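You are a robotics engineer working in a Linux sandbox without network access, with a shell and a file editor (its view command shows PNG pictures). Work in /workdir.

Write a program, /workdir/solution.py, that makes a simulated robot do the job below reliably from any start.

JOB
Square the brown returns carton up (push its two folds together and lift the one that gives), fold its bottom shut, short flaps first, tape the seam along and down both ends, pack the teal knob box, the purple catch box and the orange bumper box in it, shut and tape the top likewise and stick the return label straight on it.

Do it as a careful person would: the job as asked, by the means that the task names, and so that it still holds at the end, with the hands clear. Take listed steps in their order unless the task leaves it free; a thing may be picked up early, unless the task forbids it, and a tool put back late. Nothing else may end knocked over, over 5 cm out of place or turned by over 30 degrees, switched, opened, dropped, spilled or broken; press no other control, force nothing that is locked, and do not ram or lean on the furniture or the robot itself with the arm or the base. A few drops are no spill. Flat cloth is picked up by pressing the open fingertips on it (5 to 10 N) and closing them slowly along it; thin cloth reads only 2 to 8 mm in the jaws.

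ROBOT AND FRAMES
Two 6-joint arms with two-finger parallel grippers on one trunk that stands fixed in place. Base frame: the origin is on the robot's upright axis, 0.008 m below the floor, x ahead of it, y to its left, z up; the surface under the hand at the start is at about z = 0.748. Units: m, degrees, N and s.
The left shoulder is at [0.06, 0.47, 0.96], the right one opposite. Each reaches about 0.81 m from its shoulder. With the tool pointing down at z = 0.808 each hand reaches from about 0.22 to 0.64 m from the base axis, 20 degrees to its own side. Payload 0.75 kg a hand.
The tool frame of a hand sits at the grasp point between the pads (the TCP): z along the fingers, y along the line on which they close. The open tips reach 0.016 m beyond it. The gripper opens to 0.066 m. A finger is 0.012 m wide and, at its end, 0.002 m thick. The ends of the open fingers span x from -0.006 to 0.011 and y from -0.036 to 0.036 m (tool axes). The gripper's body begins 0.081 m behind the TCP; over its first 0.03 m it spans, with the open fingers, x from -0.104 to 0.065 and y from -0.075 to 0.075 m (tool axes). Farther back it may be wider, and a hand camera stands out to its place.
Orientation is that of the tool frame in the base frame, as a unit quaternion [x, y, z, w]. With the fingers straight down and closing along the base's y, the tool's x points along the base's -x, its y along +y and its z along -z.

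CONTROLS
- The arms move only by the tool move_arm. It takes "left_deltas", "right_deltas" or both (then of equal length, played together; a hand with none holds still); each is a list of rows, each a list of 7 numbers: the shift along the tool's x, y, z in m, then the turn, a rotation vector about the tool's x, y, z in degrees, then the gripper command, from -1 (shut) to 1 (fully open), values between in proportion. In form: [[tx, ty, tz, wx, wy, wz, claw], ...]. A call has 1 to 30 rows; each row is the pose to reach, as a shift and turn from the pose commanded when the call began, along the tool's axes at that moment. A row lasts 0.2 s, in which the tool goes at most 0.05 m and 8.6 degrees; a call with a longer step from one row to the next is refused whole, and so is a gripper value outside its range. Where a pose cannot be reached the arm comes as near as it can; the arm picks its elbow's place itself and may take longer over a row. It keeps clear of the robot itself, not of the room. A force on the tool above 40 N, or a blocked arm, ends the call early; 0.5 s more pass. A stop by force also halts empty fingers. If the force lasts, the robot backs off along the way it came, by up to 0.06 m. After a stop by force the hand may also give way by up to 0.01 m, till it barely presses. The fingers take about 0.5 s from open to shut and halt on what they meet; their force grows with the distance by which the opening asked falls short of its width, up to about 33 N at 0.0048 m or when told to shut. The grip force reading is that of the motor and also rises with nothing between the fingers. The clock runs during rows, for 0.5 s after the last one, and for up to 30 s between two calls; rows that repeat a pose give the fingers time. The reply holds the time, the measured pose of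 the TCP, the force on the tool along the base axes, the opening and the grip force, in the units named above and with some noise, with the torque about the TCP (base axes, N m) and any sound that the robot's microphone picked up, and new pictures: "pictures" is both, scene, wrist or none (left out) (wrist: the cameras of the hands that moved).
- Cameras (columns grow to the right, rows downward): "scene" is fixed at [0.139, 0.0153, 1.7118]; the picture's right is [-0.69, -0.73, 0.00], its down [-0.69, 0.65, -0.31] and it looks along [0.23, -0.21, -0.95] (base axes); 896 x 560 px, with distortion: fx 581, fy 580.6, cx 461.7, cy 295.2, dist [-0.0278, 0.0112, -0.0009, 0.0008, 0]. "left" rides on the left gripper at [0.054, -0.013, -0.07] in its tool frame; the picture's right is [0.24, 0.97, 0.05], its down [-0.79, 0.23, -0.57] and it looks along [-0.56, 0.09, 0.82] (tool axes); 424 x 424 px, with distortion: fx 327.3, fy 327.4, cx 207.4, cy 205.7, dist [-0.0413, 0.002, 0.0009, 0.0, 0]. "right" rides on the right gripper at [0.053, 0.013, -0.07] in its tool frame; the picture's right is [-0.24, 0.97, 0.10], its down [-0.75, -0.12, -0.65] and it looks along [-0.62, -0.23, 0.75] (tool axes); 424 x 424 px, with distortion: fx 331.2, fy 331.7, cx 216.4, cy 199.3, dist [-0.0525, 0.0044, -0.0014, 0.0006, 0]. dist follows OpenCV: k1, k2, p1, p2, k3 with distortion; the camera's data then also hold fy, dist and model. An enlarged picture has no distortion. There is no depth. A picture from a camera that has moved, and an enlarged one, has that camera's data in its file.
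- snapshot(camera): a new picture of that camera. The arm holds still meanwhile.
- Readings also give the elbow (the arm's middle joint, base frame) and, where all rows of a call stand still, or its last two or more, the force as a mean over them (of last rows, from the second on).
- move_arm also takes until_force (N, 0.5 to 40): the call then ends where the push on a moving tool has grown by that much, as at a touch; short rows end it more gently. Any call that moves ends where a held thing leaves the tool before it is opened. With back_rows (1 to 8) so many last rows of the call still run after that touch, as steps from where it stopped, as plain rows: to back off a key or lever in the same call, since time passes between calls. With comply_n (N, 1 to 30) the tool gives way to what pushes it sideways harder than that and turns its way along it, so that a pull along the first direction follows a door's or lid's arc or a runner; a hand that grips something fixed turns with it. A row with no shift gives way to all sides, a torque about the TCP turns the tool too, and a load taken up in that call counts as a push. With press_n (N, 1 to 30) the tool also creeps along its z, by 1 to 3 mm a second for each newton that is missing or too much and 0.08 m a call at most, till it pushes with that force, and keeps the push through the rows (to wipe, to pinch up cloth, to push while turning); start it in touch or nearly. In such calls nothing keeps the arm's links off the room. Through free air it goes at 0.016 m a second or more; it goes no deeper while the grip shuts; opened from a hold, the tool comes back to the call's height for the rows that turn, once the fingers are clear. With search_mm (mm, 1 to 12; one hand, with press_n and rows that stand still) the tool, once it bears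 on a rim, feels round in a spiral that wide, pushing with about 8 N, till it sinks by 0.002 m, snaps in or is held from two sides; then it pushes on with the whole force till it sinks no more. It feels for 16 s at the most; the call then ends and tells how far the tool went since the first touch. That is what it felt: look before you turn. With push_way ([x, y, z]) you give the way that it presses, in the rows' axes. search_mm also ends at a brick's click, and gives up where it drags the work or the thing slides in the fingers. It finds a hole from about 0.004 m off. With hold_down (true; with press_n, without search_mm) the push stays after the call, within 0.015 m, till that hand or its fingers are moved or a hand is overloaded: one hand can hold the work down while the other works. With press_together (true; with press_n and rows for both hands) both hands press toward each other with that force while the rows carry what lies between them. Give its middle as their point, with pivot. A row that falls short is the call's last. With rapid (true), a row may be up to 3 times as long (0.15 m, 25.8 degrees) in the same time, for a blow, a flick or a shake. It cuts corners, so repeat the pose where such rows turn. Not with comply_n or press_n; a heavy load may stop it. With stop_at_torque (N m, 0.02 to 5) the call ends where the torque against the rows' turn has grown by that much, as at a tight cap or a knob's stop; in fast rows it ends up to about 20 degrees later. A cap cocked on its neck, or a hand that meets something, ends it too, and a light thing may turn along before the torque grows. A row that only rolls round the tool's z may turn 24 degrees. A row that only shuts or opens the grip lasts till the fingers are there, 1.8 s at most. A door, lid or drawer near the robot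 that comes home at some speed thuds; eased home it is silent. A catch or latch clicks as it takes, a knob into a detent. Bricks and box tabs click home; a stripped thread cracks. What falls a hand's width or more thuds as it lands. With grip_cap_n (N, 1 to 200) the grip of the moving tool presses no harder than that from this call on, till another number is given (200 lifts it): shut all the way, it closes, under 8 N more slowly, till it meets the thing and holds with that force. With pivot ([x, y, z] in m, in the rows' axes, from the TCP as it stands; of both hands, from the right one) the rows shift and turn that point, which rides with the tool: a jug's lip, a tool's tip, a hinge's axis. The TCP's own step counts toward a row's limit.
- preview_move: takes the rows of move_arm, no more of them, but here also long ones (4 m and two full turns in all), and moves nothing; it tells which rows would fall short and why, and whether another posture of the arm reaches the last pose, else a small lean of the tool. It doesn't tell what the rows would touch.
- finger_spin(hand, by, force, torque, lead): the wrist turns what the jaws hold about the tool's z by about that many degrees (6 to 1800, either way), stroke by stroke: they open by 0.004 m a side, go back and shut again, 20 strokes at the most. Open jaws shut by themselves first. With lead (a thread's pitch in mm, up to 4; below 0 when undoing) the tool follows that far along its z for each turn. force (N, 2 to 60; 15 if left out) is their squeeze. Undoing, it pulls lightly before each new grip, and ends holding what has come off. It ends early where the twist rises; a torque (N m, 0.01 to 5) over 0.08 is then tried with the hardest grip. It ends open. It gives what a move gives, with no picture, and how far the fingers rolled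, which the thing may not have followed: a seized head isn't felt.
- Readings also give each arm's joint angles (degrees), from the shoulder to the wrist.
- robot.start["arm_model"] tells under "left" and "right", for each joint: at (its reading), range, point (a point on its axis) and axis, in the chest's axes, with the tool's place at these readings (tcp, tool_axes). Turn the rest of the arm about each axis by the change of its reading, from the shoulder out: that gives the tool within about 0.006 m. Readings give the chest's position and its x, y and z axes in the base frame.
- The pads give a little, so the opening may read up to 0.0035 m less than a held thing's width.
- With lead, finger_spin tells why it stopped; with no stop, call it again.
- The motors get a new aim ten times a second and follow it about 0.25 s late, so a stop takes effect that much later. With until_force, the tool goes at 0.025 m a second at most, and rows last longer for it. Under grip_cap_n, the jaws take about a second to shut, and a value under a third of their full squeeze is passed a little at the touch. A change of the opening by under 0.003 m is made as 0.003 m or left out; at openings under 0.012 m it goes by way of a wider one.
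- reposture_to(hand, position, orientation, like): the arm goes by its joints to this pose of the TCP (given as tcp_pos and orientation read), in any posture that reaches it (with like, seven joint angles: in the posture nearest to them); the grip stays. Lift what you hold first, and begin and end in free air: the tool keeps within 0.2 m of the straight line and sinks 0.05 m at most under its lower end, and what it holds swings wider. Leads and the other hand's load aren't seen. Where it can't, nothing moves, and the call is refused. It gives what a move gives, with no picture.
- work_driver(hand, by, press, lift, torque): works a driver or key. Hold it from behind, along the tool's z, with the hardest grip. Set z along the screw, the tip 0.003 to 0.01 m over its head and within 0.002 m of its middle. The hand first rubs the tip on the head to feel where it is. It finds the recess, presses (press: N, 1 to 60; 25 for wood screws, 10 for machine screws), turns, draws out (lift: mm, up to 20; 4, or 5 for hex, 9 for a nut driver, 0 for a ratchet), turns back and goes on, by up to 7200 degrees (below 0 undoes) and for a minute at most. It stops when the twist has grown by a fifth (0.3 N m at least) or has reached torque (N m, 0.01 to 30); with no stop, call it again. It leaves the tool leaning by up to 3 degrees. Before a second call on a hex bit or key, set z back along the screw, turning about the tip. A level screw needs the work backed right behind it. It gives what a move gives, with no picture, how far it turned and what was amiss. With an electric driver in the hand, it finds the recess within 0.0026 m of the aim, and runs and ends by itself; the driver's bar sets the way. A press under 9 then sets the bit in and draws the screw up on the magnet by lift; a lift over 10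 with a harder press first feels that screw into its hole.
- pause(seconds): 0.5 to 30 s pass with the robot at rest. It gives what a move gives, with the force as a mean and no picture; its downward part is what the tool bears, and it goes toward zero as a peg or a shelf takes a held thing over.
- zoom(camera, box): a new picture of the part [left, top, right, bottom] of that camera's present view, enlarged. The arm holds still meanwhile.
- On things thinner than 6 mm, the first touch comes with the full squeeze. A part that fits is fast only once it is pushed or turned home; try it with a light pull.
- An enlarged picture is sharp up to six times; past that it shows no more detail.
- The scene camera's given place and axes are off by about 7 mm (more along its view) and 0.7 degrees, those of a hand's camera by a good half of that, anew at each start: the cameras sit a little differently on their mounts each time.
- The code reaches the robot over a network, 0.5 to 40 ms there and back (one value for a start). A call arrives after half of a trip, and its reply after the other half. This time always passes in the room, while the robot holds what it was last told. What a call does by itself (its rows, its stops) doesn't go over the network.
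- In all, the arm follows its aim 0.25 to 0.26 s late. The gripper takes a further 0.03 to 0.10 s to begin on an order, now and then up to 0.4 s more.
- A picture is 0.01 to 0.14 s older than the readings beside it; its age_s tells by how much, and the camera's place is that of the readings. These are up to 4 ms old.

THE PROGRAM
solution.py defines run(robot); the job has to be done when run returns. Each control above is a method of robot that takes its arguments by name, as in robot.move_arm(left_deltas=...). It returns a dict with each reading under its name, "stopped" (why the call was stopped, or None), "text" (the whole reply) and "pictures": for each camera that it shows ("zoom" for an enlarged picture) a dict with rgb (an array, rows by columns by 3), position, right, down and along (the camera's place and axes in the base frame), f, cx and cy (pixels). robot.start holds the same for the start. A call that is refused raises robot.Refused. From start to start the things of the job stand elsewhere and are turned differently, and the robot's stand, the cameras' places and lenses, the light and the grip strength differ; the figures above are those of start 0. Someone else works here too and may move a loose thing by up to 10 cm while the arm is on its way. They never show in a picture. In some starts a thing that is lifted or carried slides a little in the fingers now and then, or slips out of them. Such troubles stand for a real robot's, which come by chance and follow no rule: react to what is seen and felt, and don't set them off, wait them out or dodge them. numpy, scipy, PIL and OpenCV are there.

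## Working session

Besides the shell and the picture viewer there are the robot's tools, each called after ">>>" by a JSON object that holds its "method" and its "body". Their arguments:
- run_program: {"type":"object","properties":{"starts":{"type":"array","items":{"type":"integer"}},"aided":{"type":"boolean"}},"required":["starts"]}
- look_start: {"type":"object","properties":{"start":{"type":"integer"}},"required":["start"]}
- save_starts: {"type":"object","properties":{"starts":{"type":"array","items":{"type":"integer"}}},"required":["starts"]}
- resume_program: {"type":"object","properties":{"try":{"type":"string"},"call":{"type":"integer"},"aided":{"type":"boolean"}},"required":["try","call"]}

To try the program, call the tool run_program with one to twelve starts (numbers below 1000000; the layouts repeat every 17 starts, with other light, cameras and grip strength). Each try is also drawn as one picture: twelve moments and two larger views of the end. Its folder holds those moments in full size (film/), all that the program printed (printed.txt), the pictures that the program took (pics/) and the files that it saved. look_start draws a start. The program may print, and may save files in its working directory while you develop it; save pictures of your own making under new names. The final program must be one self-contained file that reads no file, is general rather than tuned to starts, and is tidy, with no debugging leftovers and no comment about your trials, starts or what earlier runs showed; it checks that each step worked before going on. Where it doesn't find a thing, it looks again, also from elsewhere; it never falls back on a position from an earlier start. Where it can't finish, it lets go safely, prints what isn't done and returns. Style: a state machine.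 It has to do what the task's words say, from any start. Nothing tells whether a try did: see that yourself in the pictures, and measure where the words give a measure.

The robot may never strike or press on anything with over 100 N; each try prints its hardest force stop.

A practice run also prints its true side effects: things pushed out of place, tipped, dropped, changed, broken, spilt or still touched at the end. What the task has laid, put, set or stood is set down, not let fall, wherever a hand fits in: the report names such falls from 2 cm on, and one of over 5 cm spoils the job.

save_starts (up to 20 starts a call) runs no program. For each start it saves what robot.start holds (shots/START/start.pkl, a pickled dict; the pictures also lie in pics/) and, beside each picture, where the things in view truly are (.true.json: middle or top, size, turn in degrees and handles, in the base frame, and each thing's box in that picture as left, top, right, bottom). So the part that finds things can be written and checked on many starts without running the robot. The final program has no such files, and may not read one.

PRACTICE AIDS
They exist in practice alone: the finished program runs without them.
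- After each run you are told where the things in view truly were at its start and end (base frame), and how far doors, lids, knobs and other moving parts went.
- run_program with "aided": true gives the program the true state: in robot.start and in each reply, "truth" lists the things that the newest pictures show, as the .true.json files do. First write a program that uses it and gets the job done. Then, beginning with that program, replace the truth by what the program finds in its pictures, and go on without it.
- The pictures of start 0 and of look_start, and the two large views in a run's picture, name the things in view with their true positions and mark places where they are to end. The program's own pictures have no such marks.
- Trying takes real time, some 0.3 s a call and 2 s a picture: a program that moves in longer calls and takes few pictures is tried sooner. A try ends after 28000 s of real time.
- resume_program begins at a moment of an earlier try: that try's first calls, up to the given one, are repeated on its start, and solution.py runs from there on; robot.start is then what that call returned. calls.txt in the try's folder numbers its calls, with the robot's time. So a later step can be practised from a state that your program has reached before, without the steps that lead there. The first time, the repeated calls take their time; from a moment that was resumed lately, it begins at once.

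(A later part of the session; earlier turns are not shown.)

```bash
cd /workdir && cat src/p7_carton.py
```

```text
# ---------------------------------------------------------------- opening the carton

SHEET = Slab(HALF_WIDTH * X, np.eye(3), vec(HALF_WIDTH + HALF_LENGTH, HALF_HEIGHT + FLAP, 0.015))
LEFT_OF_SHEET = Slab(-HALF_LENGTH * X, np.eye(3), vec(0.046, HALF_HEIGHT + FLAP, 0.045))
LEFT_HAND_ROOM = Slab(-(HALF_LENGTH + 0.07) * X, np.eye(3), vec(0.07, 0.03, 0.045))
FLAT_CORNER = 2
# Corner angles with the force between the folds; then with the push on the upper fold, along and down.
SQUEEZE = [(2, 3), (2, 16), (8, 16), (18, 14), (30, 11), (45, 8), (60, 6.5), (72, 6), (80, 6)]
OVERFOLD = [(82, 6, 17), (95, 4, 16), (105, 2.5, 12), (115, 2, 9), (125, 2, 7), (136, 2.5, 6)]
EASE_OFF = [(120, 2, 2), (105, 1.5, 1), (90, 0, 0), (78, 0, 0)]


def folds(params, corner):
    """The lying carton's low left fold and its right one, at a corner angle."""
    origin, axes = pose_of(params)
    low = origin + axes @ vec(-HALF_LENGTH, 0, BOARD)
    return low, low + 2 * axes @ vec(HALF_LENGTH + HALF_WIDTH * cos(corner), 0, HALF_WIDTH * sin(corner))


def slid(params, by):
    return np.r_[params[:2] + by[:2], params[2:]]


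def squeeze_path(hand, params, start, offset, swing, pitch):
    """Down beside a fold, then against it and along with it as the carton opens from a corner angle."""
    along, across = heading(params[2]), heading(params[2] + 90)
    reach = np.linalg.norm((folds(params, start)[1] - SHOULDER[RIGHT])[:2])
    path = []
    for corner, force in SQUEEZE:
        corner = max(corner, start)
        low, high = folds(params, corner)
        push = min(force, MOST_LAG * JOINT_STIFFNESS[0] / reach ** 2) * unit(high - low)
        if hand == LEFT:
            place = low + offset * across - (0.002 + BOARD * sin(corner)) * along - 0.0025 * Z
            path.append(Waypoint(place, aim(params[2] + swing, pitch, -90), SHUT, 0.6 * push * (1, 1, 0) - min(1.5 * force, 9) * Z))
        else:
            axes = aim(params[2] + 180 + swing, np.interp(corner, (10, 80), (pitch, 74)))
            path.append(Waypoint(high + offset * across + 0.003 * axes[:, 0], axes, -0.4, -push))
    beside = moved(path[0], 0.006 * along if hand == RIGHT else 0.002 * Z - 0.005 * along)
    return [moved(beside, 0.1 * Z), moved(beside, 0.03 * Z), beside] + path


def best_squeeze(mover, params, corner, ignore=()):
    """Paths for both hands with the flat carton at a place, and how easy they are."""
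    styles = {LEFT: itertools.product((0, -0.02, 0.02), (0, 15), (52, 57, 62, 45)),
              RIGHT: itertools.product((0, -0.02, 0.02), (0,), (62, 70, 78))}
    paths, eases = {}, {}
    for hand in HANDS:
        paths[hand], eases[hand] = easiest(
            (squeeze_path(hand, params, corner, *style) for style in styles[hand]),
            lambda path: mover.ease(hand, path[2::3], (FLAT, CARTON, TABLE, *ignore)))
    return paths, min(eases.values())


def opening_room(mover, params):
    """The space on the table that must be free of boxes for the carton to be opened at a place."""
    hindered = best_squeeze(mover, params, FLAT_CORNER)[1] < min(best_squeeze(mover, params, FLAT_CORNER, BOXES)[1], 0.4)
    return [placed(slab, *pose_of(params)) for slab in [SHEET, LEFT_OF_SHEET] + [LEFT_HAND_ROOM] * int(hindered)]


def place_to_open(bench):
    """The flat carton's parameters at the nearest place where both hands get at its folds."""
    params = bench.things[FLAT].params

    def at(slab, by):
        return [placed(slab, *pose_of(slid(params, by)))]

    def slide_ease(by):
        rooms = [bench.room(at(SHEET, share * by), FIXTURES) for share in (0, 0.5, 1)]
        free = params[0] + by[0] > bench.edge + 0.09 and min(rooms) >= min(rooms[0], 0.006)
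        return 1 if free or not by.any() else -9

    def pinch_ease(by):
        tube, standing = (Carton(posture, np.r_[slid(params, by)[:4], 90, 0, 0, 0, 0]) for posture in (LYING, BOTTOM_UP))
        return easiest(PINCH_STYLES[::3], lambda style: bench.mover.ease(
            style[0], pinch_path(tube, standing, *style[1:])[:4], (FLAT, *BOXES)))[1] + 0.3

    shifts = [length * heading(way) for length in (0.015, 0.03, 0.05, 0.07, 0.1, 0.13) for way in range(270, -90, -20)]
    return slid(params, easiest(
        [NOUGHT] + shifts, slide_ease, lambda by: bench.room(at(LEFT_OF_SHEET, by), FIXTURES) / 0.01 - 0.7,
        lambda by: best_squeeze(bench.mover, slid(params, by), FLAT_CORNER, BOXES)[1],
        lambda by: bench.box_ease(opening_room(bench.mover, slid(params, by))), pinch_ease)[0])


def drag_flat(bench, goal):
    """The open right fingertips press on the flat carton and slide it."""
    flat = bench.things[FLAT]

    def drag_path(pitch):
        origin, axes = flat.pose
        by = pose_of(goal)[0] - origin
        place = origin + axes @ vec(HALF_WIDTH, 0, FOLD_HEIGHT + BOARD)
        down = Waypoint(place, aim(bearing(RIGHT, place), pitch), OPEN, -8 * Z)
        return [moved(down, 0.1 * Z), moved(down, 0.005 * Z), down, down._replace(force=3 * unit(by) - 8 * Z),
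                Waypoint(place + by, down.axes, OPEN, 3 * unit(by) - 8 * Z), moved(down, by), moved(down, by + 0.06 * Z)]

    bench.mover.go(0.06, **bench.approach(FLAT, lambda: {RIGHT: easiest(
        map(drag_path, (80, 90, 100, 65)), lambda path: bench.mover.ease(RIGHT, path, (FLAT, TABLE)))[0]}))
    flat.params = goal
    bench.note(FLAT)


def pop_open(bench, higher):
    """Pushes the two folds together and lifts the right one until the carton stands nearly square.

    The right fingertips must meet their fold at just its height, or by so much `higher`.
    """
    mover = bench.mover
    name = CARTON if CARTON in bench.things else FLAT

    def plan():
        params = bench.things[name].params
        return best_squeeze(mover, params, params[4] if name == CARTON else FLAT_CORNER)[0]

    def go(speed, part):
        mover.go(speed, **{hand: path[part] for hand, path in paths.items()})
        TRACE(mover, bench, True)
        return mover.closing_in()

    paths = bench.approach(name, plan)
    bench.rivals = [Carton(LYING, np.r_[bench.things[name].params[:4], 88, 0, 0, 0, 0])]
    height = paths[RIGHT][3].place[2] + higher
    go(0.07, slice(1, 3))
    for _ in range(4):
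        go(0.02, slice(2, 4))
        miss = mover.true_pose(RIGHT)[0][2] - height
        LOG("  miss", miss)
        if abs(miss) < 0.0008:
            break
        paths[RIGHT][2:5] = [waypoint._replace(place=waypoint.place - 0.8 * miss * Z) for waypoint in paths[RIGHT][2:5]]
    squeezed = go(0.04, slice(4, 5))
    require(squeezed < 0.02, "a finger has slipped over its fold")
    require(-0.007 < go(0.04, slice(5, 8)) - squeezed < 0.02, "the carton has not opened")
    bench.note(CARTON, bench.rivals.pop())
    go(0.05, slice(8, None))


def overfold(bench):
    """With the right fingers in the upper fold, bends the creases on so far that they spring back to square."""
    mover = bench.mover
    carton, start = bench.things[CARTON], mover.arms[RIGHT].waypoint

    def held(corner, push, down):
        by = folds(carton.params, corner)[1] - folds(carton.params, SQUEEZE[-1][0])[1]
        return Waypoint(start.place + by, start.axes, start.claw, -push * carton.along - down * Z)

    mover.go(right=[held(*OVERFOLD[0])])
    mover.go(left=[moved(mover.arms[LEFT].waypoint, up * Z - back * carton.along)
                   for up, back in ((0.01, 0.004), (0.07, 0.03), (0.15, 0.14))])
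    TRACE(mover, bench, True)
    for step in OVERFOLD[1:]:
        mover.go(0.05, right=[held(*step)])
        TRACE(mover, bench, step[0] in (105, 136))
    mover.wait(20)
    mover.go(0.05, right=[held(*step) for step in EASE_OFF])
    mover.shift(right=0.05 * Z + 0.02 * carton.along)
    bench.look(CARTON, step_back=True, corners=range(20, 110, 5))


# ---------------------------------------------------------------- carrying and turning it

CLAMP_FORCE, CLAMP_OPENING = 10, 0.056
CLAMP_STYLES = {LEFT: [(swing, pitch, -1) for swing in (0, -15, -30) for pitch in (10, 25, 42, 55)],
                RIGHT: [(swing, pitch, sense) for pitch in (35, 45, 25) for swing in (0, 25) for sense in (1, -1)]}
PINCH_STYLES = [(hand, slant, sense, on_way) for hand, slants in ((RIGHT, (15, 25, 0, 40, 52)), (LEFT, (-55, -40)))
                for slant in slants for sense in (-1, 1) for on_way in (0.5, 1, 0)]


def pinch_path(carton, goal, slant, sense, on_way, side=LEFT_SIDE):
    """The way of a hand that takes the carton by a long flap, lifts it, swings it up if it lies, and sets it down."""
    hinge, axes = carton.hinge(side)
    fingers = carton.axes @ vec(-sin(slant), 0, -cos(slant))
    hand, dipped = (frame(fingers - dip * Z, sense * axes[:, 0]) for dip in (0, 0.3 * (carton.posture == LYING)))
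    pinch = hinge + (FLAP - 0.022) * axes[:, 2] - hand @ PAD_MIDDLE
    stations = [(0, carton.centre[2] + 0.055, 0), (on_way / 2, goal.centre[2] + 0.03, 0.05)]
    stations += [(on_way, goal.centre[2] + 0.05, share) for share in (0.1, 0.3, 0.5, 0.7, 0.9)]
    stations += [(1, goal.centre[2] + up, share) for up, share in ((0.045, 0.92), (0.008, 0.95), (0, 1))]
    path = [Waypoint(pinch - back * dipped[:, 2] + up * Z, dipped, 0.2)
            for back, up in ((0.034 / cos(slant), 0.04), (0.034 / cos(slant), -0.004), (0, 0.002))]
    for way, height, share in stations:
        centre, yaw = carton.toward(goal, way, height)
        turned = turn(2, yaw - carton.yaw) @ to_matrix(share * (goal.posture - carton.posture) * carton.along)
        path.append(Waypoint(centre + turned @ (pinch - carton.centre), turned @ hand, SHUT))
    return path + [moved(path[-1], 0.036 * Z)._replace(claw=0.2)]


def best_pinch(mover, carton, goal, ignore=()):
    sides = [LEFT_SIDE] if carton.posture == LYING else [side for side in LONG_FLAPS if carton.flaps[side] < UNFOLDED]
    (hand, path), ease = easiest(((hand, pinch_path(carton, goal, *style, side)) for hand, *style in PINCH_STYLES for side in sides),
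                                 lambda way: mover.ease(*way, (FLAT, CARTON, *ignore)))
    return {hand: path}, ease


def nearest_stand(bench, near, posture, yaws, room, ease):
    """The carton standing at a free place, as near to another (x, y, yaw) as the work there allows.

    For a place, `yaws` gives the ways to turn it, `room` the slabs that the work takes up and `ease` how easy it is.
    """
    grid = itertools.product(np.arange(0.3, 0.56, 0.015), np.arange(-0.29, -0.05, 0.015))
    spots = [near] + [vec(x, y, yaw) for x, y in grid for yaw in yaws(vec(x, y, 0))]
    spots.sort(key=lambda spot: np.linalg.norm((spot - near) / (1, 1, 500)))
    stand, rating = easiest((Carton(posture, vec(*spot, bench.table, 90, 0, 0, 0, 0)) for spot in spots),
                            lambda carton: (carton.centre[0] - bench.edge - 0.08) / 0.04,
                            lambda carton: bench.room([carton.footprint], FIXTURES) / 0.02,
                            lambda carton: bench.box_ease(room(carton)), ease)
    LOG("spot", stand.params[:3], rating)
    require(rating > 0, "there is no good place for the carton")
    return stand


def next_stand(bench, goal):
    """The goal if one hand can carry the carton there, else a place on the way."""
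    return nearest_stand(bench, goal.params[:3], goal.posture, lambda _: (-50, -80), lambda stand: [stand.footprint],
                         lambda stand: best_pinch(bench.mover, bench.things[CARTON], stand, BOXES)[1])


def carry_by_flap(bench, goal):
    """Stands the open carton at a place with one hand; between two, the bare tube would fold up."""
    mover = bench.mover
    (hand, path), = bench.approach(CARTON, lambda: best_pinch(mover, bench.things[CARTON], goal)[0]).items()
    mover.go(0.07, **{hand: path[1:3]})
    mover.grip(hand, SHUT, grip_cap_n=200)
    bench.rivals = [goal]
    bench.lift(hand, Cargo(CARTON, BOARD, 0, NO_BALLS), 0.05)
    mover.go(0.1, **{hand: path[3:-1]})
    mover.check_hold(hand)
    mover.grip(hand, path[-1].claw)
    mover.arms[hand].cargo = EMPTY
    bench.note(CARTON, goal)
    mover.go(**{hand: path[-1:]})
    bench.look(CARTON, step_back=True)
    bench.rivals = []


def fingers_on(point, inward, wish, sense):
    """The pose of shut fingers on a face, leaning from `inward` toward the direction wished for.

    Their tips hold best with the whole edge on the face, so they lean about that edge.
    """
    edge = unit(np.cross(inward, wish))
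    along = to_matrix(45 * edge) @ inward
    axes = frame(along, sense * np.cross(along, edge))
    return point - axes @ PAD_MIDDLE, axes


def clamp_path(hand, carton, goal, swing, pitch, sense):
    """The way of a hand that bears on an end wall while the carton is slid to a place and turned over there.

    The shut right fingers are a pivot. The open left ones drive the roll; they hold only when
    about square to the wall, so they lean no more than that unless the table bears the carton.
    """
    low, high = carton.centre[2], goal.params[3] + 0.175
    stations = [(way, low, 0, lean * swing, lean * pitch, force)
                for way, lean, force in ((0, 1, 5), (0.5, 0.9, 5), (1, 0.6, 5), (1, 0, 7), (1, 0, CLAMP_FORCE))]
    stations += [(1, high, share, 0, 0, CLAMP_FORCE) for share in np.linspace(0, 1, 9)]
    stations += [(1, goal.centre[2] + up, 1, 0, dip, CLAMP_FORCE) for up, dip in ((0.045, 0), (0.002, 20))]
    path = []
    for way, height, share, aside, dip, force in stations:
        centre, yaw = carton.toward(goal, way, height)
        inward = heading(yaw + 180 * (hand == RIGHT))
        point = centre - (END_FACE + 0.002) * inward
        if hand == RIGHT:
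            path.append(Waypoint(*fingers_on(point, inward, aim(90 + swing, pitch)[:, 2], sense), SHUT, force * inward))
        else:
            axes = aim(yaw + aside, dip, sense * (90 - 180 * share))
            point += CLAMP_OPENING / 2 * (Z + aim(yaw + aside, dip)[:, 0])
            path.append(Waypoint(point - axes @ PAD_MIDDLE, axes, claw_for(CLAMP_OPENING), force * inward))
    first, last = (moved(waypoint, -0.02 * unit(waypoint.force)) for waypoint in (path[0], path[-1]))
    return [moved(first, 0.07 * Z - 0.02 * unit(path[0].force)), first, moved(path[0], NOUGHT), *path,
            moved(path[-1], NOUGHT), moved(last, 0.01 * Z), moved(last, 0.06 * Z - 0.01 * unit(path[-1].force))]


def best_clamp(mover, carton, goal, ignore=()):
    paths, eases = {}, {}
    for hand in HANDS:
        paths[hand], eases[hand] = easiest((clamp_path(hand, carton, goal, *style) for style in CLAMP_STYLES[hand]),
                                           lambda path: mover.ease(hand, path, (FLAT, CARTON, *ignore)))
    return paths, min(eases.values())


def turning_room(carton, goal):
    """The space on the table that the carton and the hands take up when it is turned over."""
    centre, yaw = carton.toward(goal, 0.5, goal.centre[2])
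    return [goal.footprint, Slab(centre, turn(2, yaw), goal.footprint.half),
            Slab(goal.top(-0.065), goal.axes, vec(END_FACE + 0.11, 0.035, 0.2))]


def turning_spot(bench, carton):
    """The upright carton at the nearest place where both hands can set it down."""
    return nearest_stand(bench, carton.params[:3], UPRIGHT, lambda _: (-55, -67, -80), functools.partial(turning_room, carton),
                         lambda goal: best_clamp(bench.mover, carton, goal, BOXES)[1])


def turn_over(bench, goal):
    """Takes the carton between both hands and sets it down the other way up."""
    mover = bench.mover
    paths = bench.approach(CARTON, lambda: best_clamp(mover, bench.things[CARTON], goal)[0])

    def go(speed, start, end=None):
        mover.go(speed, **{hand: path[start:end] for hand, path in paths.items()})

    go(0.08, 1, 2)
    go(0.04, 2, 4)
    bench.rivals = [Carton(LYING, np.r_[goal.params[:5], [90] * 4], taped=True), goal]
    for hand in HANDS:
        mover.arms[hand].cargo = Cargo(CARTON, mover.opening(hand), 0, NO_BALLS)
    for start, end in ((4, 6), (6, 8), (8, 9), (9, 13), (13, 17), (17, 18), (18, 19)):
        go(0.08, start, end)
        TRACE(mover, bench, True)
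        if mover.closing_in() > 0.02:
            break
    for hand in HANDS:
        mover.arms[hand].cargo = EMPTY
    require(mover.closing_in() <= 0.02, "the carton has slipped out of the hands")
    bench.note(CARTON, goal)
    go(0.06, -3)
    bench.look(CARTON, step_back=True)
    bench.rivals = []


# ---------------------------------------------------------------- folding its flaps

UNFOLDED, HALF_FOLDED, FOLDED = 10, 38, 83  # least angles at which a flap rests once it is bent, folded and creased


def fold_path(carton, side, sense, lean):
    """The shut fingertips press on a flap's edge, draw it inward along its arc and let it rise again."""
    hinge, axes = carton.hinge(side)
    out = axes[:, 0]
    hand = frame(lean * heading(bearing(RIGHT, hinge)) - Z, sense * axes[:, 1])
    start, press = min(carton.flaps[side], 60), 8 if side in SHORT_FLAPS else 10 + 9 * max(hand[:, 2] @ out, 0)

    def on_edge(angle):
        edge = hinge + axes @ turn(1, -angle) @ vec(BOARD / 2, 0, FLAP - np.interp(angle, (40, 90), (0, 0.003)))
        force = -np.interp(angle, (15, 60), (press, 3.5)) * Z - np.interp(angle - start, (0, 10, 35), (0, 2, 0)) * out
        return Waypoint(edge - hand @ PAD_MIDDLE, hand, SHUT, force)

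    path = [on_edge(angle) for angle in np.linspace(start, 95, 10)]
    return [moved(path[0], 0.02 * Z), moved(path[0], NOUGHT), *path,
            *(moved(on_edge(angle), up * Z) for angle, up in ((70, 0), (50, 0.002), (45, 0.045)))]


def crease_path(carton, side, lean):
    """The open fingers go down astride an end wall and pinch its flap against it."""
    hinge, axes = carton.hinge(side)
    out = axes[:, 0]
    hand = frame(0.27 * out + lean * carton.across - Z, -carton.along)
    middle = hinge - 0.014 * out + 0.025 * carton.across
    return [Waypoint(middle + height * Z + outward * out, hand, claw) for height, outward, claw in
            ((0.1, 0, OPEN), (0.04, 0, OPEN), (-0.02, 0, OPEN), (-0.03, 0, 0.4), (-0.038, 0.003, 0.1))]


def best_fold(mover, carton, side):
    styles = itertools.product((0, 0.1, 0.2, -0.2, 0.28, 0.36), (1, -1))
    return easiest((fold_path(carton, side, sense, lean) for lean, sense in styles),
                   lambda path: mover.ease(RIGHT, path[::2], (FLAT, CARTON)))


def fold_flap(bench, side):
    path = bench.approach(CARTON, lambda: {RIGHT: best_fold(bench.mover, bench.things[CARTON], side)[0]})[RIGHT]
    for part in (path[:3], path[3:6], path[6:12], path[12:]):
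        bench.mover.go(0.05, 2, right=part)
        TRACE(bench.mover, bench, True, bench.things[CARTON].top())
    bench.note(CARTON, bench.things[CARTON].with_flaps([side], 50))


def crease_flap(bench, side):
    mover = bench.mover
    path = bench.approach(CARTON, lambda: {RIGHT: easiest(
        (crease_path(bench.things[CARTON], side, lean) for lean in (0.2, 0.35)),
        lambda path: mover.ease(RIGHT, path, [CARTON]))[0]})[RIGHT]
    mover.go(0.05, 0, right=path)
    with contextlib.suppress(Setback):  # the robot takes the flap's giving way for a lost hold
        mover.grip(RIGHT, -0.35, 4)
    mover.wait(1.5)
    TRACE(mover, bench, True, path[0].place)
    mover.grip(RIGHT, path[-2].claw, 1)
    mover.go(0.05, right=path[-2::-1])
    bench.note(CARTON, bench.things[CARTON].with_flaps([side], 92))
```

```bash
cd /workdir && cat src/p8_boxes.py; grep -n -B1 -A22 "^SHOULDER_PLATE\|^def arm_balls" src/p1_geometry.py | cut -d- -f2- | head -70; cat sim.py | head -70
```

```text
# ---------------------------------------------------------------- moving and packing the boxes

# A hold on a box: the hand's azimuth from the box's length, its pitch and its lean to the side.
TABLE_HOLDS = [(end, pitch, sway) for sway in (0, 9, -9) for pitch in (90, 70, 55) for end in (0, 180)]
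PACKING_HOLDS = [(0, 65, 0), (180, 65, 0)]
SLOT_OFFSET = 0.031


def box_waypoint(box, hold, params=None):
    """The open hand astride a box, a little beyond its middle if it leans."""
    body, = box.model(box.params if params is None else params).slabs
    end, pitch, sway = hold
    local = (body.half[0] - 0.032) * (pitch < 70) * heading(end) + (body.half[2] - 0.015) * Z
    return Waypoint(body.centre + body.axes @ local, body.axes @ aim(end, pitch) @ turn(0, sway), OPEN)


def box_path(box, hold, height, params=None, claw=OPEN):
    astride = box_waypoint(box, hold, params)._replace(claw=claw)
    return [moved(astride, height * Z), moved(astride, 0.03 * Z), astride]


def hold_ease(mover, hand, box, hold, params=None):
    astride = box_waypoint(box, hold, params)
    return min(mover.ease(hand, [astride], (box.name, TABLE, FLAT, "unknown")) + 0.3,
               mover.ease(hand, [moved(astride, 0.02 * Z), moved(astride, 0.08 * Z)], (box.name,)))


def pick_box(bench, hand, box, choose_hold):
    """Grips a box and lifts it just clear of the others."""
    mover = bench.mover
    bench.approach(box.name, lambda: {hand: box_path(box, choose_hold(), 0.06)})
    hold = choose_hold()
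    astride, (body,) = box_waypoint(box, hold), box.slabs
    mover.go(0.05, 2, **{hand: [moved(astride, 0.03 * Z), astride]})
    mover.grip(hand, SHUT, 6, grip_cap_n=14)
    centres = body.centre + np.outer((-0.6, 0, 0.6), body.half[0] * body.axes[:, 0])
    local = (centres - astride.place) @ astride.axes
    box.hold = hold
    bench.lift(hand, Cargo(box.name, 2 * body.half[1], 1, np.c_[local, [0.03] * 3], local[1]), 0.048)


def set_box_down(bench, hand, box, params, clear):
    """Lowers the held box from a height to where `params` have it, and rises again."""
    mover = bench.mover
    width = 2 * box.slabs[0].half[1]
    down = box_waypoint(box, box.hold, params)._replace(claw=SHUT)
    mover.check_hold(hand)
    mover.go(0.06, 2, **{hand: [moved(down, clear * Z), down]})
    TRACE(mover, bench, True, down.place)
    mover.grip(hand, claw_for(width + 0.01), 3, grip_cap_n=200)
    mover.arms[hand].cargo, box.params = EMPTY, params
    bench.note(box.name)
    mover.shift(0.08, **{hand: clear * Z})


def shift_box(bench, box, suits):
    """Moves a box to the nearest free spot that `suits` rates as good."""
    mover = bench.mover
    neighbours = bench.others(box.name)
    pick_ease = {(hand, hold): hold_ease(mover, hand, box, hold) for hold in TABLE_HOLDS for hand in HANDS}
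    ways = [way for way, ease in pick_ease.items() if ease > min(max(pick_ease.values()) - 0.3, 0.4)]

    def best_way(params):
        return easiest(ways, lambda way: hold_ease(mover, way[0], box, way[1], params))

    def room(params):
        points = box.model(params).points
        inside = min(cv2.pointPolygonTest(bench.own_area, (float(x), float(y)), True) for x, y, _ in points[-4:])
        return min(1 + inside / 0.03, (points[:, 0].min() - bench.edge) / 0.01,
                   min(distance_to(slab, np.vstack([points, points + 0.042 * Z])).min() for slab in neighbours) / 0.012)

    spots = level_grid((-0.21, -0.3), (0.22, 0.22), 0, 0.015).reshape(-1, 3)
    moves = sorted(((*spot[:2], by, 0, 0) for spot in spots for by in range(-90, 91, 30)),
                   key=lambda move: math.hypot(move[0], move[1], move[2] / 2000))
    goal, ease = easiest((box.params + move for move in moves), room, suits, lambda params: best_way(params)[1])
    LOG("shift", box.name, goal - box.params, ease, best_way(goal))
    require(ease > 0, f"there is no free spot for the {box.name}")
    hand = best_way(goal)[0][0]
    pick_box(bench, hand, box, lambda: easiest(TABLE_HOLDS, lambda hold: hold_ease(mover, hand, box, hold),
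                                               lambda hold: hold_ease(mover, hand, box, hold, goal))[0])
    mover.travel(**{hand: box_path(box, box.hold, 0.048, goal, SHUT)})
    set_box_down(bench, hand, box, goal, 0.048)


def clear_boxes(bench, slabs):
    """Moves every box that reaches into the slabs out of them."""
    for name in BOXES:
        box = bench.things[name]

        def suits(params):
            return 0.3 + min(distance_to(slab, box.model(params).points).min() for slab in slabs) / 0.02

        if name in bench.mover.obstacles and suits(box.params) < 0.3:
            shift_box(bench, box, suits)


def put_box_back(bench, hand):
    box = bench.things[bench.mover.arms[hand].cargo.name]
    bench.mover.travel(**{hand: box_path(box, box.hold, 0.048, claw=SHUT)})
    set_box_down(bench, hand, box, box.params, 0.048)


def slot_for(bench, box, hold):
    """Where a box goes: the first two across the carton's floor, the third on top of them."""
    carton = bench.things[CARTON]
    along = {TEAL: -SLOT_OFFSET, PURPLE: SLOT_OFFSET, ORANGE: 0}[box.name]
    floor = bench.table + 2 * BOARD + 0.003 + (box.name == ORANGE) * 2 * bench.things[TEAL].slabs[0].half[2]
    middle = carton.top(along, HALF_WIDTH - 0.009 - box.slabs[0].half[0])
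    return vec(*middle[:2], carton.yaw + 90 - hold[0], floor, box.params[4])


def pack_box(bench, box):
    mover = bench.mover

    def best_hold(params=None):
        return easiest(PACKING_HOLDS, lambda hold: hold_ease(mover, RIGHT, box, hold, params))

    if best_hold()[1] < 0.3:
        shift_box(bench, box, lambda params: best_hold(params)[1])
    pick_box(bench, RIGHT, box, lambda: best_hold()[0])
    hold = box.hold
    clear = bench.things[CARTON].top(up=FLAP + 0.025)[2] - slot_for(bench, box, hold)[3]
    bench.approach(CARTON, lambda: {RIGHT: box_path(box, hold, clear, slot_for(bench, box, hold), SHUT)})
    set_box_down(bench, RIGHT, box, slot_for(bench, box, hold), clear)


JOINT_STIFFNESS = vec(70, 265, 227, 78, 37, 10.4)  # N m per radian
0.12, 0, 0.73), np.eye(3), vec(0.3, 0.62, 0.105))

# Balls (x, y, z, radius) that cover the hand, in its axes and from its fingertips.
FINGER_BALLS = np.array([(0.002, 0.002, -0.007, 0.007), (0, 0.007, -0.024, 0.012),
                         (0, 0.012, -0.046, 0.018), (0, 0.012, -0.072, 0.026)])
BODY_BALLS = np.array([(0, y, -0.106, 0.026) for y in (-0.053, -0.02, 0.02, 0.053)]
                      + [(0, 0, z, 0.038) for z in (-0.145, -0.18, -0.216)]
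                      + [(0.05, 0, -0.098, 0.022), (-0.05, 0, -0.145, 0.028),
                         (-0.098, 0, -0.138, 0.035)])
NO_BALLS = np.zeros((0, 4))


def chain(hand, q):
    """Elbow, wrist, forearm axes and hand axes for joint angles (or a stack of them)."""
    base = turn(2, q[..., 0])
    elbow = SHOULDER[hand] + base @ turn(1, q[..., 1]) @ UPPER_ARM
    forearm = base @ turn(1, q[..., 1] + q[..., 2] - 90)
    axes = forearm @ turn(0, q[..., 3]) @ turn(1, q[..., 4]) @ turn(0, q[..., 5]) @ turn(1, 90)
    return elbow, elbow + FOREARM * forearm[..., 0], forearm, axes


def forward(hand, q):
    _, wrist, _, axes = chain(hand, q)
-

194:def arm_balls(hand, q, claw, cargo=NO_BALLS):
    """Centres and radii of balls that cover an arm and what it holds."""
    elbow, wrist, _, axes = chain(hand, q)
    elbow, wrist = elbow[..., None, :], wrist[..., None, :]
    local = np.vstack([hand_balls(claw), cargo])
    share = np.linspace(0, 0.85, 6)[:, None]
    centres = [wrist + (local[:, :3] + HAND_LENGTH * Z) @ np.swapaxes(axes, -1, -2),
               elbow + share * (wrist - elbow), elbow + share * (SHOULDER[hand] - elbow)]
    return np.concatenate(centres, -2), np.r_[local[:, 3], [0.042] * 6, [0.06] * 6]


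# offline kinematic stand-in: sim.bench(k) gives a Bench for layout k whose looks change nothing
exec(open('/workdir/off.py').read())
def DUMP(*a,**k): pass
def TRACE(*a,**k): pass
def SAVE(*a): pass
class Fake:
    Refused=type('Refused',(Exception,),{})
    def __init__(s):
        s.q={h:vec(-20*MIRROR[h][0],-35,125,0,80,0) for h in HANDS}; s.pose={h:forward(h,s.q[h]) for h in HANDS}; s.pose={h:(p-0.016*R[:,2],R) for h,(p,R) in s.pose.items()}; s.w={h:0.066 for h in HANDS}; s.t=0; s.warn=[]; s.mover=None; s.q3=180
        s.start=dict(s.read(),pictures=pickle.load(open('/workdir/shots/0/start.pkl','rb'))['pictures'])
    def read(s):
        r={'stopped':None,'heard':'rip, rip, rip, rip, rip'}
        for h,(p,R) in s.pose.items(): r.update({h+'_tcp_pos':p,h+'_orientation':Rotation.from_matrix(R).as_quat(),h+'_gripper_width':s.w[h],h+'_joint angles':np.insert(s.q[h]*MIRROR[h],2,0)})
        return r
    def reposture_to(s,**k): return s.read()
    def pause(s,seconds): s.t+=seconds; return s.read()
    def move_arm(s,**k):
        for h in HANDS:
            p0,R0=s.pose[h]
            for row in k.get(h+'_deltas',[]):
                n=len(k[h+'_deltas']); p,R=p0+R0@row[:3],R0@to_matrix(row[3:6]); pp,RR=s.pose[h]
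                if np.linalg.norm(p-pp)>0.05 or angle_between(R,RR)>8.6: s.warn.append(f'ROW {h} {np.linalg.norm(p-pp):.3f} {angle_between(R,RR):.1f}')
                s.pose[h]=p,R; s.w[h]=0.033*(row[6]+1); q=s.q[h]=nearest(inverse(h,p+0.016*R[:,2],R),s.q[h]); s.warn+=['LIMIT']*int(abs(q[3:]).max()>175.3 and 'LIMIT' not in s.warn); s.q3=min(s.q3,q[2])
        s.t+=0.5+0.2*n; g=s.mover.clearance(LEFT,s.mover.arms[LEFT].q,ignore=s.mover.obstacles)
        if g<0.005: s.warn.append(f'ARMS {g:.3f}')
        return s.read()
EDGE={0:.2,1:.28,2:.22,3:.19,4:.196,5:.252,6:.184,7:.308,9:.19,10:.328,12:.256,15:.224}
def bench(k):
    L=pickle.load(open(f'/workdir/cache/lay{k}.pkl','rb')); r=Fake(); m=r.mover=Mover(r)
    for h in HANDS: m.anchor(h)
    b=Bench(m); g=globals(); g['table_height']=lambda P:L[FLAT][3]; g['table_edge']=lambda *a:L.get('edge') or EDGE[k]
    def find(t,*a):
        if t.params is None: t.params=L[t.name]
        return True
    Mover.holding=lambda *a:True; Thing.find=find; Carton.sighted=lambda c,*a,**k:(c,1); Mover.error=lambda *a:NOUGHT
    Eyes.wrist=Eyes.scene=Eyes.calibrate=lambda *a:None
    b.survey(); return b
LAYS=[k for k in range(17) if os.path.exists(f'/workdir/cache/lay{k}.pkl')]
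def why(m,h,path,ignore=()):
    q=m.arms[h].postures(path); C,r=m.arms[h].balls(q,max(w.claw for w in path))
    G={n:min(((distance_to(s,C)-r).min(),np.unravel_index((distance_to(s,C)-r).argmin(),C.shape[:2])) for s in S) for n,S in m.obstacles.items() if n not in ignore}; n=min(G,key=G.get)
    M=np.minimum(q-JOINT_LOW,JOINT_HIGH-q); i,j=np.unravel_index(M.argmin(),M.shape)
    return f"{h[0]}: q3 {q[:,2].min():.0f} q{j+1}={q[i,j]:.0f}@{i} {n[:5]} {G[n][0]*1000:.0f}@{G[n][1][0]}b{G[n][1][1]}"+(' WIND' if abs(np.diff(q,axis=0)).max(initial=0)>120 else '')
Mover.closing_in=lambda m:0
def plot(b,extra=(),title=''):
    im=np.full((330,600,3),255,np.uint8); px=lambda p:np.c_[(0.45-np.array(p)[...,1])*500,(0.8-np.array(p)[...,0])*500].astype(np.int32)
    def poly(s,c):
        P=s.centre+np.array(list(itertools.product((-1,1),repeat=3)))*s.half@s.axes.T; cv2.polylines(im,[cv2.convexHull(px(P))],True,c,1,cv2.LINE_AA)
    for n,S in b.mover.obstacles.items():
        for s in S: poly(s,{TEAL:(160,160,0),PURPLE:(200,0,160),ORANGE:(0,130,255),'unknown':(200,200,200),GUN:(0,0,200)}.get(n,(0,0,0)))
    for s in extra: poly(s,(0,180,0))
    cv2.polylines(im,[px(b.own_area[:,0])],True,(255,120,120),1); cv2.polylines(im,[px([(b.edge,-1),(b.edge,1)])],False,(0,80,120),1); cv2.putText(im,title,(5,20),0,0.6,(0,0,0)); return im
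def state(path):
    import io
    class U(pickle.Unpickler):
        def persistent_load(s,k):
            if k[0]=='robot': return None
            if k[0]=='g': return globals()[k[1]]
            if k[0]=='img': return np.zeros(k[1],np.uint8)
            t=things_of_the_job()[k[1]]; t.params=k[2]; return t
    return U(open(path,'rb')).load()[2]
```

```bash
cd /workdir && f() { W=200 ./G $1 $2 $3 | sed 's/ [BFLR]B=9[0-9]//g; s/ LW=[0-9]*//; s/ t90//; s/^\[\([0-9]*\) [0-9]*\]/\1/'; echo; }; f 8 433 491; f 14 453 481 | grep -v carton; f 10 155 184 | grep -v carton;
```

```text
433 carton (.359 -.171 -36 .749 91 94 .289 88 .485) .364 | LT=89 RT=93 [.404 -.109 .801] y-36.0
433 == FOLD_LONG
437 carton (.359 -.171 -36 .749 91 97 -.825 87 .164) .342 | LT=89 RT=93 [.404 -.109 .801] y-36.0
439 T [3,0,-2] [0,0,0] | LT=89 RT=93 [.404 -.109 .801] y-36.0
441 T [3,0,-2] [-1,-1,-1] | LT=89 RT=93 [.404 -.109 .801] y-36.0
443 T [3,0,-2] [0,1,3] | LT=89 RT=93 [.404 -.109 .801] y-36.0
445 T [3,0,-2] [0,2,9] | LT=89 RT=93 [.404 -.109 .801] y-36.0
448 carton (.359 -.170 -35 .749 91 97 50 88 1.556) .287 | LT=89 RT=93 [.404 -.109 .801] y-36.0
450 T [3,0,-2] [-1,1,0] | LT=89 RT=93 [.404 -.109 .801] y-36.0
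452 T [3,0,-2] [-1,0,1] | BT=31 LT=89 RT=93 [.404 -.109 .801] y-36.0
454 T [3,0,-2] [3,4,6] | BT=90 LT=90 RT=93 [.404 -.109 .801] y-36.0
456 T [3,0,-2] [0,0,7] | BT=45 LT=89 RT=93 [.404 -.109 .801] y-36.0
460 carton (.359 -.170 -36 .749 91 96 .891 87 45) .38 | BT=45 LT=89 RT=93 [.404 -.109 .801] y-36.0
460 FAIL fold_long ('a long flap has sprung back')
461 T | BT=45 LT=89 RT=93 [.404 -.109 .801] y-36.0
461 == RECOVER
471 carton (.359 -.171 -36 .749 91 95 .520 88 45) .384 | BT=45 LT=89 RT=93 [.404 -.109 .801] y-36.0
471 == SET_IN_PLACE
471 spot (.345 -.165 -33) .37
471 == FOLD_SHORT
475 carton (.359 -.170 -36 .749 91 95 .967 86 45) .376 | BT=45 LT=89 RT=93 [.404 -.109 .801] y-36.0
475 == FOLD_LONG
479 carton (.360 -.171 -36 .749 91 97 -.364 88 45) .357 | BT=45 LT=89 RT=93 [.404 -.109 .801] y-36.0
481 T [-2,1,-2] [1,-1,0] | BT=45 LT=89 RT=93 [.404 -.109 .801] y-36.0
483 T [-2,1,-2] [0,-1,0] | BT=45 FT=32 LT=89 RT=93 [.404 -.109 .801] y-36.0
485 T [-2,1,-2] [0,-2,5] | BT=45 FT=91 LT=95 RT=94 [.405 -.107 .801] y-36.0
487 T [-2,1,-2] [1,-1,1] | BT=45 FT=47 LT=89 RT=93 [.405 -.107 .801] y-36.0
491 carton (.361 -.170 -36 .749 90 96 47 91 45) .381 | BT=45 FT=47 LT=89 RT=93 [.405 -.107 .801] y-36.0
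491 == TAKE_GUN

453 == FOLD_LONG
459 T [2,0,0] [1,0,0] | LT=94 RT=92 [.41 -.106 .795] y-36.0
461 T [2,0,0] [-1,-2,-3] | LT=94 RT=92 [.409 -.106 .795] y-36.0
463 T [2,0,0] [1,1,2] | LT=94 RT=92 [.409 -.106 .795] y-36.0
465 T [2,0,0] [2,0,8] | LT=94 RT=92 [.409 -.106 .795] y-36.0
470 T [2,0,0] [0,-2,0] | LT=94 RT=92 [.409 -.106 .795] y-36.0
472 T [2,0,0] [0,-2,1] | BT=29 LT=94 RT=92 [.409 -.106 .795] y-36.0
474 T [2,0,0] [4,3,8] | BT=88 LT=94 RT=92 [.41 -.106 .795] y-35.0
476 T [2,0,0] [1,0,8] | BT=44 LT=94 RT=92 [.41 -.106 .795] y-35.0
480 FAIL fold_long ('a long flap has sprung back')
481 T | BT=44 LT=94 RT=92 [.41 -.106 .795] y-35.0
481 == RECOVER

155 == FOLD_LONG
161 T [2,-2,0] [-5,-3,0] | BB=2 [.395 -.23 .873] y-39.0
163 T [2,-2,0] [-6,-2,-8] | [.393 -.232 .873] y-39.0
165 T [2,-2,0] [-3,1,4] | [.389 -.236 .873] y-39.0 t88
167 T [2,-2,0] [-2,1,7] | [.387 -.24 .873] y-36.0
173 T [2,-2,0] [-2,2,1] | [.387 -.24 .873] y-36.0
175 T [2,-2,0] [-1,1,7] | FB=19 FT=-3 [.396 -.229 .873] y-36.0
177 T [2,-2,0] [-1,4,7] | FB=89 FT=3 [.386 -.241 .873] y-36.0
179 T [2,-2,0] [-2,1,9] | FB=45 [.388 -.238 .873] y-36.0
183 FAIL fold_long ('a long flap has sprung back')
184 T | FB=45 [.388 -.238 .873] y-36.0
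184 == RECOVER
```

```bash
cd /workdir && f() { W=200 ./G $1 $2 $3 | sed 's/ LW=[0-9]*//; s/ t90//; s/^\[\([0-9]*\) [0-9]*\]/\1/' | grep -v '!!'; echo; }; f 13 110 180 | grep -v " T .* [RL]B=[0-4][0-9] "; f 7 140 168 | tail -8; f 14 150 166;  f 14 44 63; f 14 79 93; f 8 314 354
```

```text
110 carton (.408 -.170 -39 .737 89 1.332 1.086 -1.058 .172) .352 | [.358 -.229 .864] y-38.0
110 == SET_IN_PLACE
110 spot (.405 -.170 -39) .61
110 == FOLD_SHORT
114 carton (.408 -.170 -39 .737 88 -.499 3 -.868 -1.180) .309 | [.358 -.229 .864] y-38.0
116 T [0,0,0] [0,0,-1] | [.359 -.228 .864] y-38.0
120 T [0,0,0] [-4,3,-2] | BT=2 RB=96 [.36 -.228 .864] y-38.0
125 carton (.408 -.169 -38 .737 90 48 1.581 .038 -.211) .301 | RB=49 [.36 -.228 .864] y-38.0
129 T [0,0,0] [1,-1,0] | FT=2 RB=165 [.354 -.225 .864] y-38.0
134 carton (.414 -.171 -40 .737 88 99 2 .791 .681) .316 | RB=105 [.362 -.228 .864] y-40.0
136 T [0,0,0] [1,-1,-1] | RB=105 [.362 -.228 .864] y-40.0
140 T [0,0,0] [6,-2,6] | LB=89 RB=95 [.36 -.224 .864] y-41.0
145 carton (.413 -.167 -41 .737 86 100 .362 46 1.779) .289 | LB=45 RB=95 [.359 -.223 .864] y-41.0
149 T [0,0,0] [7,14,35] | BT=9 FT=-4 LB=110 RB=95 [.362 -.211 .865] y-41.0
155 carton (.406 -.160 -41 .737 87 98 .339 66 -.179) .345 | LB=64 RB=95 [.353 -.216 .864] y-40.0
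155 FAIL fold_short ('a short flap has sprung back')
156 T | LB=64 RB=95 [.353 -.216 .864] y-40.0
156 == RECOVER
166 carton (.406 -.160 -41 .737 88 97 .104 66 -.137) .343 | LB=64 RB=95 [.353 -.216 .864] y-40.0
166 == SET_IN_PLACE
166 spot (.405 -.170 -39) .61
166 == FOLD_SHORT
170 carton (.407 -.159 -40 .737 86 99 .477 66 .405) .324 | LB=64 RB=95 [.353 -.216 .864] y-40.0
174 T [-2,0,-2] [-2,3,1] | LB=164 RB=95 [.365 -.221 .864] y-38.0
180 carton (.403 -.150 -36 .737 90 98 .421 97 -.040) .349 | LB=96 RB=95 [.357 -.212 .864] y-35.0
180 == FOLD_LONG

154 T [0,0,-1] [-1,-1,12] | FT=3 LB=44 RB=93 [.385 -.231 .863] y-43.0
157 carton (.437 -.173 -42 .737 86 96 4 44 -.307) .287 | FT=3 LB=44 RB=93 [.385 -.231 .863] y-43.0
161 T [0,0,-1] [7,11,34] | BT=8 LB=108 RB=93 [.385 -.219 .863] y-43.0
167 carton (.422 -.162 -41 .737 88 95 -.878 64 -.158) .345 | FT=4 LB=63 RB=93 [.373 -.22 .863] y-41.0
167 FAIL fold_short ('a short flap has sprung back')
168 T | FT=4 LB=63 RB=93 [.373 -.22 .863] y-41.0
168 == RECOVER

151 T [0,0,-1] [0,1,-1] | RB=103 [.304 -.222 .869] y-36.0
153 T [0,0,-1] [-6,4,7] | LB=15 RB=101 [.314 -.23 .869] y-36.0
155 T [0,0,-1] [4,-1,4] | BT=2 LB=90 RB=92 [.302 -.219 .869] y-37.0
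157 T [0,0,-1] [0,0,7] | LB=46 RB=92 [.302 -.219 .869] y-37.0
160 carton (.347 -.161 -38 .745 87 101 1.558 47 .535) .322 | LB=46 RB=92 [.302 -.219 .869] y-37.0
164 T [0,0,-1] [2,17,33] | BT=10 FT=-6 LB=113 RB=92 [.3 -.205 .871] y-37.0
166 FAIL grip<crease_flap<fold_short ('a move fell short')

44 == OPEN_UP
48 find flat carton (.401 -.109 -89 .745 1.000) .443 | [.405 -.105 .744] -89.0
50 T [-1,2,-2] [-2,0,0] | [.405 -.105 .744] y-89.0 t0
52 T [0,5,-1] [-4,4,-1] | [.406 -.103 .744] y-90.0 t0
52   miss -.00124
54 T [0,2,1] [-4,2,-2] | [.407 -.105 .744] y-90.0 t0
54   miss -.00114
56 T [-2,3,-1] [-5,3,-3] | [.407 -.104 .744] y-90.0 t0
56   miss -.00101
58 T [-2,3,-1] [-5,3,-2] | [.407 -.104 .744] y-90.0 t0
58   miss .0012
60 T [0,2,-1] [-5,3,0] | [.409 -.105 .744] y-91.0 t0
62 T [-11,-11,-1] [-7,19,0] | [.398 -.116 .744] y-90.0 t0
62 FAIL pop_open<open_up ('the carton has not opened')
63 T | [.398 -.116 .744] y-90.0 t0
63 == RECOVER

79 == OPEN_UP
83 find flat carton (.337 -.124 -85 .745 1.000) .4 | [.34 -.12 .744] -85.0
85 T [0,2,-1] [-1,0,-1] | [.34 -.12 .744] y-85.0 t0
87 T [1,4,-1] [-4,4,-1] | [.34 -.118 .744] y-85.0 t0
87   miss .000639
89 T [3,2,-2] [-11,5,0] | [.338 -.118 .744] y-87.0 t0
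91 T [3,0,-1] [-5,4,0] | [.339 -.119 .744] y-87.0 t0
93 T [3,0,-1] [3,-3,-1] | [.34 -.12 .745] y-86.0 t0
93 == SQUARE

314 == PACK
314 shift orange bumper box (-.030 -.105 30 0 0) .644 (('left' (0 90 0)) 1)
318 find orange bumper box (.325 .226 44 .749 1.021) .742 | [.327 .226 .765] 44.0
324 T [-1,0,1] [-3,-2,-2] | BB=90 FB=90 LB=90 LT=4 [.403 -.109 .801] y-35.0
330 find orange bumper box (.295 .123 74 .749 1.021) .718 | [.296 .123 .765] 73.0
332 FAIL check_hold<lift<pick_box<pack_box<pack ('the orange bumper box is not in the fingers')
333 T | BB=90 FB=90 LB=90 LT=4 [.403 -.109 .801] y-35.0
333 == RECOVER
344 carton (.359 -.171 -35 .749 91 .477 .970 3 .013) .343 | LT=4 [.403 -.109 .801] y-35.0
344 == SET_IN_PLACE
344 spot (.345 -.170 -34) .45
344 == PACK
348 find orange bumper box (.309 .196 73 .749 1.021) .711 | [.311 .196 .765] 73.0
352 find orange bumper box (.309 .196 73 .749 1.021) .624 | [.311 .196 .765] 73.0
353 reach right (69 73 11 1.911 71 -5)
353 FAIL travel<approach<pick_box<pack_box<pack ("a place is beyond the right arm's reach")
354 T | FB=90 LT=4 [.403 -.109 .801] y-35.0
354 == RECOVER
```

```bash
cd /workdir && f() { W=250 ./G $1 $2 $3 | sed 's/ LW=[0-9]*//; s/ t90//; s/^\[\([0-9]*\) [0-9]*\]/\1/; s/ROL.*|//; s/  !! {.heard.://'; echo; }; f 10 221 286; f 0 178 207 | tail -22;  f 14 28 44; cat P; ./P 080_start10 4 400 230 232 254 276 283 285 296 299
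```

```text
221 == TAPE
225 carton (.422 -.190 -35 .745 93 93 47 89 45) .296 | BB=46 FB=45 LB=93 RB=93 [.377 -.253 .873] y-35.0
227 carton (.424 -.191 -36 .745 92 93 91 89 89) .266 | BB=90 FB=90 FT=2 LB=93 RB=93 [.378 -.253 .873] y-35.0
229   bear .00653
230 T [-2,2,2] [-6,2,-2]  BB=90 FB=90 LB=93 RB=93 [.37 -.25 .877] y-35.0 t89
231  'rip'}
232 T [-5,0,3] [-8,8,-2]  BB=90 FB=90 LB=93 RB=93 [.367 -.249 .878] y-35.0 t89
233 rips 1
233 FAIL tape_seam<tape ('the tape has not taken')
234 T | BB=90 FB=90 LB=93 RB=93 [.378 -.252 .873] y-35.0
234 == RECOVER
240  'snap'}
243 carton (.422 -.188 -36 .745 88 93 86 89 85) .286 | BB=53 FB=53 LB=93 RB=93 [.372 -.247 .873] y-35.0
243 == TAPE
247 carton (.422 -.189 -36 .745 88 93 86 89 84) .213 | BB=53 FB=53 LB=93 RB=93 [.372 -.247 .873] y-35.0
249 carton (.423 -.189 -37 .745 90 93 91 89 89) .291 | BB=90 FB=90 LB=93 RB=93 [.372 -.247 .873] y-35.0
251   bear .00608
252 T [-6,-2,2] [-6,2,-4]  BB=90 FB=90 LB=93 RB=93 [.365 -.245 .876] y-35.0 t89
253  'rip'}
254 T [-9,-3,3] [-7,8,-3]  BB=90 FB=90 LB=93 RB=95 [.361 -.244 .877] y-36.0 t89
255 rips 1
255 FAIL tape_seam<tape ('the tape has not taken')
256 T | BB=90 FB=90 LB=93 RB=95 [.372 -.247 .873] y-35.0
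256 == RECOVER
262  'snap'}
265 carton (.419 -.185 -37 .745 88 93 89 88 87) .299 | BB=53 FB=53 LB=93 RB=93 [.368 -.244 .873] y-36.0
265 == TAPE
269 carton (.419 -.186 -36 .745 87 91 89 88 83) .209 | BB=53 FB=53 LB=93 RB=93 [.368 -.244 .873] y-36.0
271 carton (.420 -.187 -38 .745 90 91 91 88 89) .36 | BB=90 FB=90 FT=2 LB=93 RB=93 [.368 -.245 .873] y-36.0
273   bear .00495
274 T [-4,1,2] [-5,2,-3]  BB=90 FB=90 LB=93 RB=93 [.36 -.242 .876] y-36.0 t89
275  'rip rip rip'}
276 T [-6,-1,3] [-8,9,-4]  BB=90 FB=90 LB=93 RB=93 [.357 -.241 .877] y-36.0 t89
277 rips 3
279  'rip'}
279   bear .0145
280   bear .0153
281   bear .014
282   bear .0134
283 T [-2,2,2] [2,-10,-13]  BB=90 FB=90 LB=93 RB=93 [.364 -.243 .875] y-36.0 t89
284  'snap'}
285 T [-11,-3,3] [21,-33,-6]  BB=90 BT=2 FB=90 LB=93 RB=93 [.35 -.238 .878] y-37.0 t88
286  'rip'}
286 rips 2

182 carton (.351 -.156 -32 .750 90 93 48 88 46) .332 | BB=46 FB=45 LB=90 RB=93 [.313 -.222 .874] y-32.0
184 carton (.354 -.156 -33 .750 90 93 89 88 89) .358 | BB=90 BT=2 FB=90 LB=92 RB=93 [.314 -.221 .874] y-33.0
186  'rip'}
186   bear .00561
187 T [-4,2,0] [-6,1,3]  BB=90 BT=2 FB=90 LB=92 RB=93 [.314 -.221 .874] y-33.0
188  'rip rip rip'}
189 T [-4,2,-1] [-18,17,4]  BB=90 BT=2 FB=90 LB=92 RB=93 [.314 -.221 .874] y-33.0
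190 rips 4
192  'rip'}
192   bear .00245
193 T [-4,2,-1] [-2,-2,-2]  BB=90 BT=2 FB=90 LB=92 RB=93 [.314 -.221 .874] y-33.0 t90
194  'rip rip rip'}
195 T [-4,2,-1] [-1,-3,-2]  BB=90 BT=2 FB=90 LB=92 RB=93 [.314 -.221 .874] y-33.0 t90
196 rips 4
202   bear -.00175
203 T [-4,2,-5] [0,-2,2]  BB=90 FB=90 LB=92 RB=93 [.31 -.22 .874] y-34.0
204  'rip'}
205  'snap rip'}
206 T [-4,2,-5] [-5,1,1]  BB=90 FB=90 LB=92 RB=93 [.31 -.22 .874] y-34.0
207 rips 2
207 FAIL tape_seam<tape ('the tape has not taken')

28 calib (90 31 112 59 138 64 85 108 70 112 73 92 64 67 186 173 90) .311 (-.007 -.000 -.005 -.330 -.510 .177) [array([-.109 -.433  .26  -.713 -.062  5.404]) array([-.102  .25  -.788 -.771  2.902 -1.971])]
28 find flat carton (.412 -.110 -89 .745 1.000) .509 | [.415 -.106 .744] -89.0
28 find tape gun (.447 -.485 63 .745 1.000) .49 | [.452 -.482 .772] 62.0
28 find return label (.532 .124 1.093 .745 1.000) .578 | [.534 .127 .818] -89.0
28 find leaflet (.623 -.180 1.162 .745 1.000) .498
28 find teal knob box (.324 .059 164 .745 1.019) .687 | [.327 .061 .761] -16.0
28 find purple catch box (.412 .148 84 .745 1.023) .748 | [.414 .151 .76] 84.0
28 find orange bumper box (.302 .161 105 .745 1.028) .657 | [.304 .163 .758] -74.0
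28 edge .232
28 == MAKE_ROOM
28 drag (-.015 .003)
28 shift teal knob box (-.030 .015 30 0 0) .0793 (('left' (180 70 0)) np.float64(.6694470021095389))
31 find teal knob box (.324 .059 164 .745 1.019) .757 | [.327 .061 .761] -16.0
37 T [-1,1,-1] [-1,-1,1] | [.415 -.106 .744] y-89.0 t0
43 find flat carton (.412 -.110 -89 .745 1.000) .438 | [.415 -.106 .744] -89.0
44 == OPEN_UP

#!/usr/bin/env python3
# P run cols width call...   montage of pictures by call number
import sys,glob,subprocess,re
R=sorted(glob.glob(f'runs/{sys.argv[1]}*'))[-1] if '_' in sys.argv[1] else sorted(glob.glob(f'runs/*_start{sys.argv[1]}'))[-1]
calls=[int(l.split()[0]) for l in open(R+'/calls.txt') if re.search('snapshot|zoom',l)]
F=sorted(f for f in glob.glob(R+'/pics/*.png') if '/000_' not in f); M=dict(zip(calls[::-1],F[::-1]))
subprocess.run(['./mont.py','v/a.jpg',*sys.argv[2:4],*[M[int(c)] for c in sys.argv[4:]]])
```

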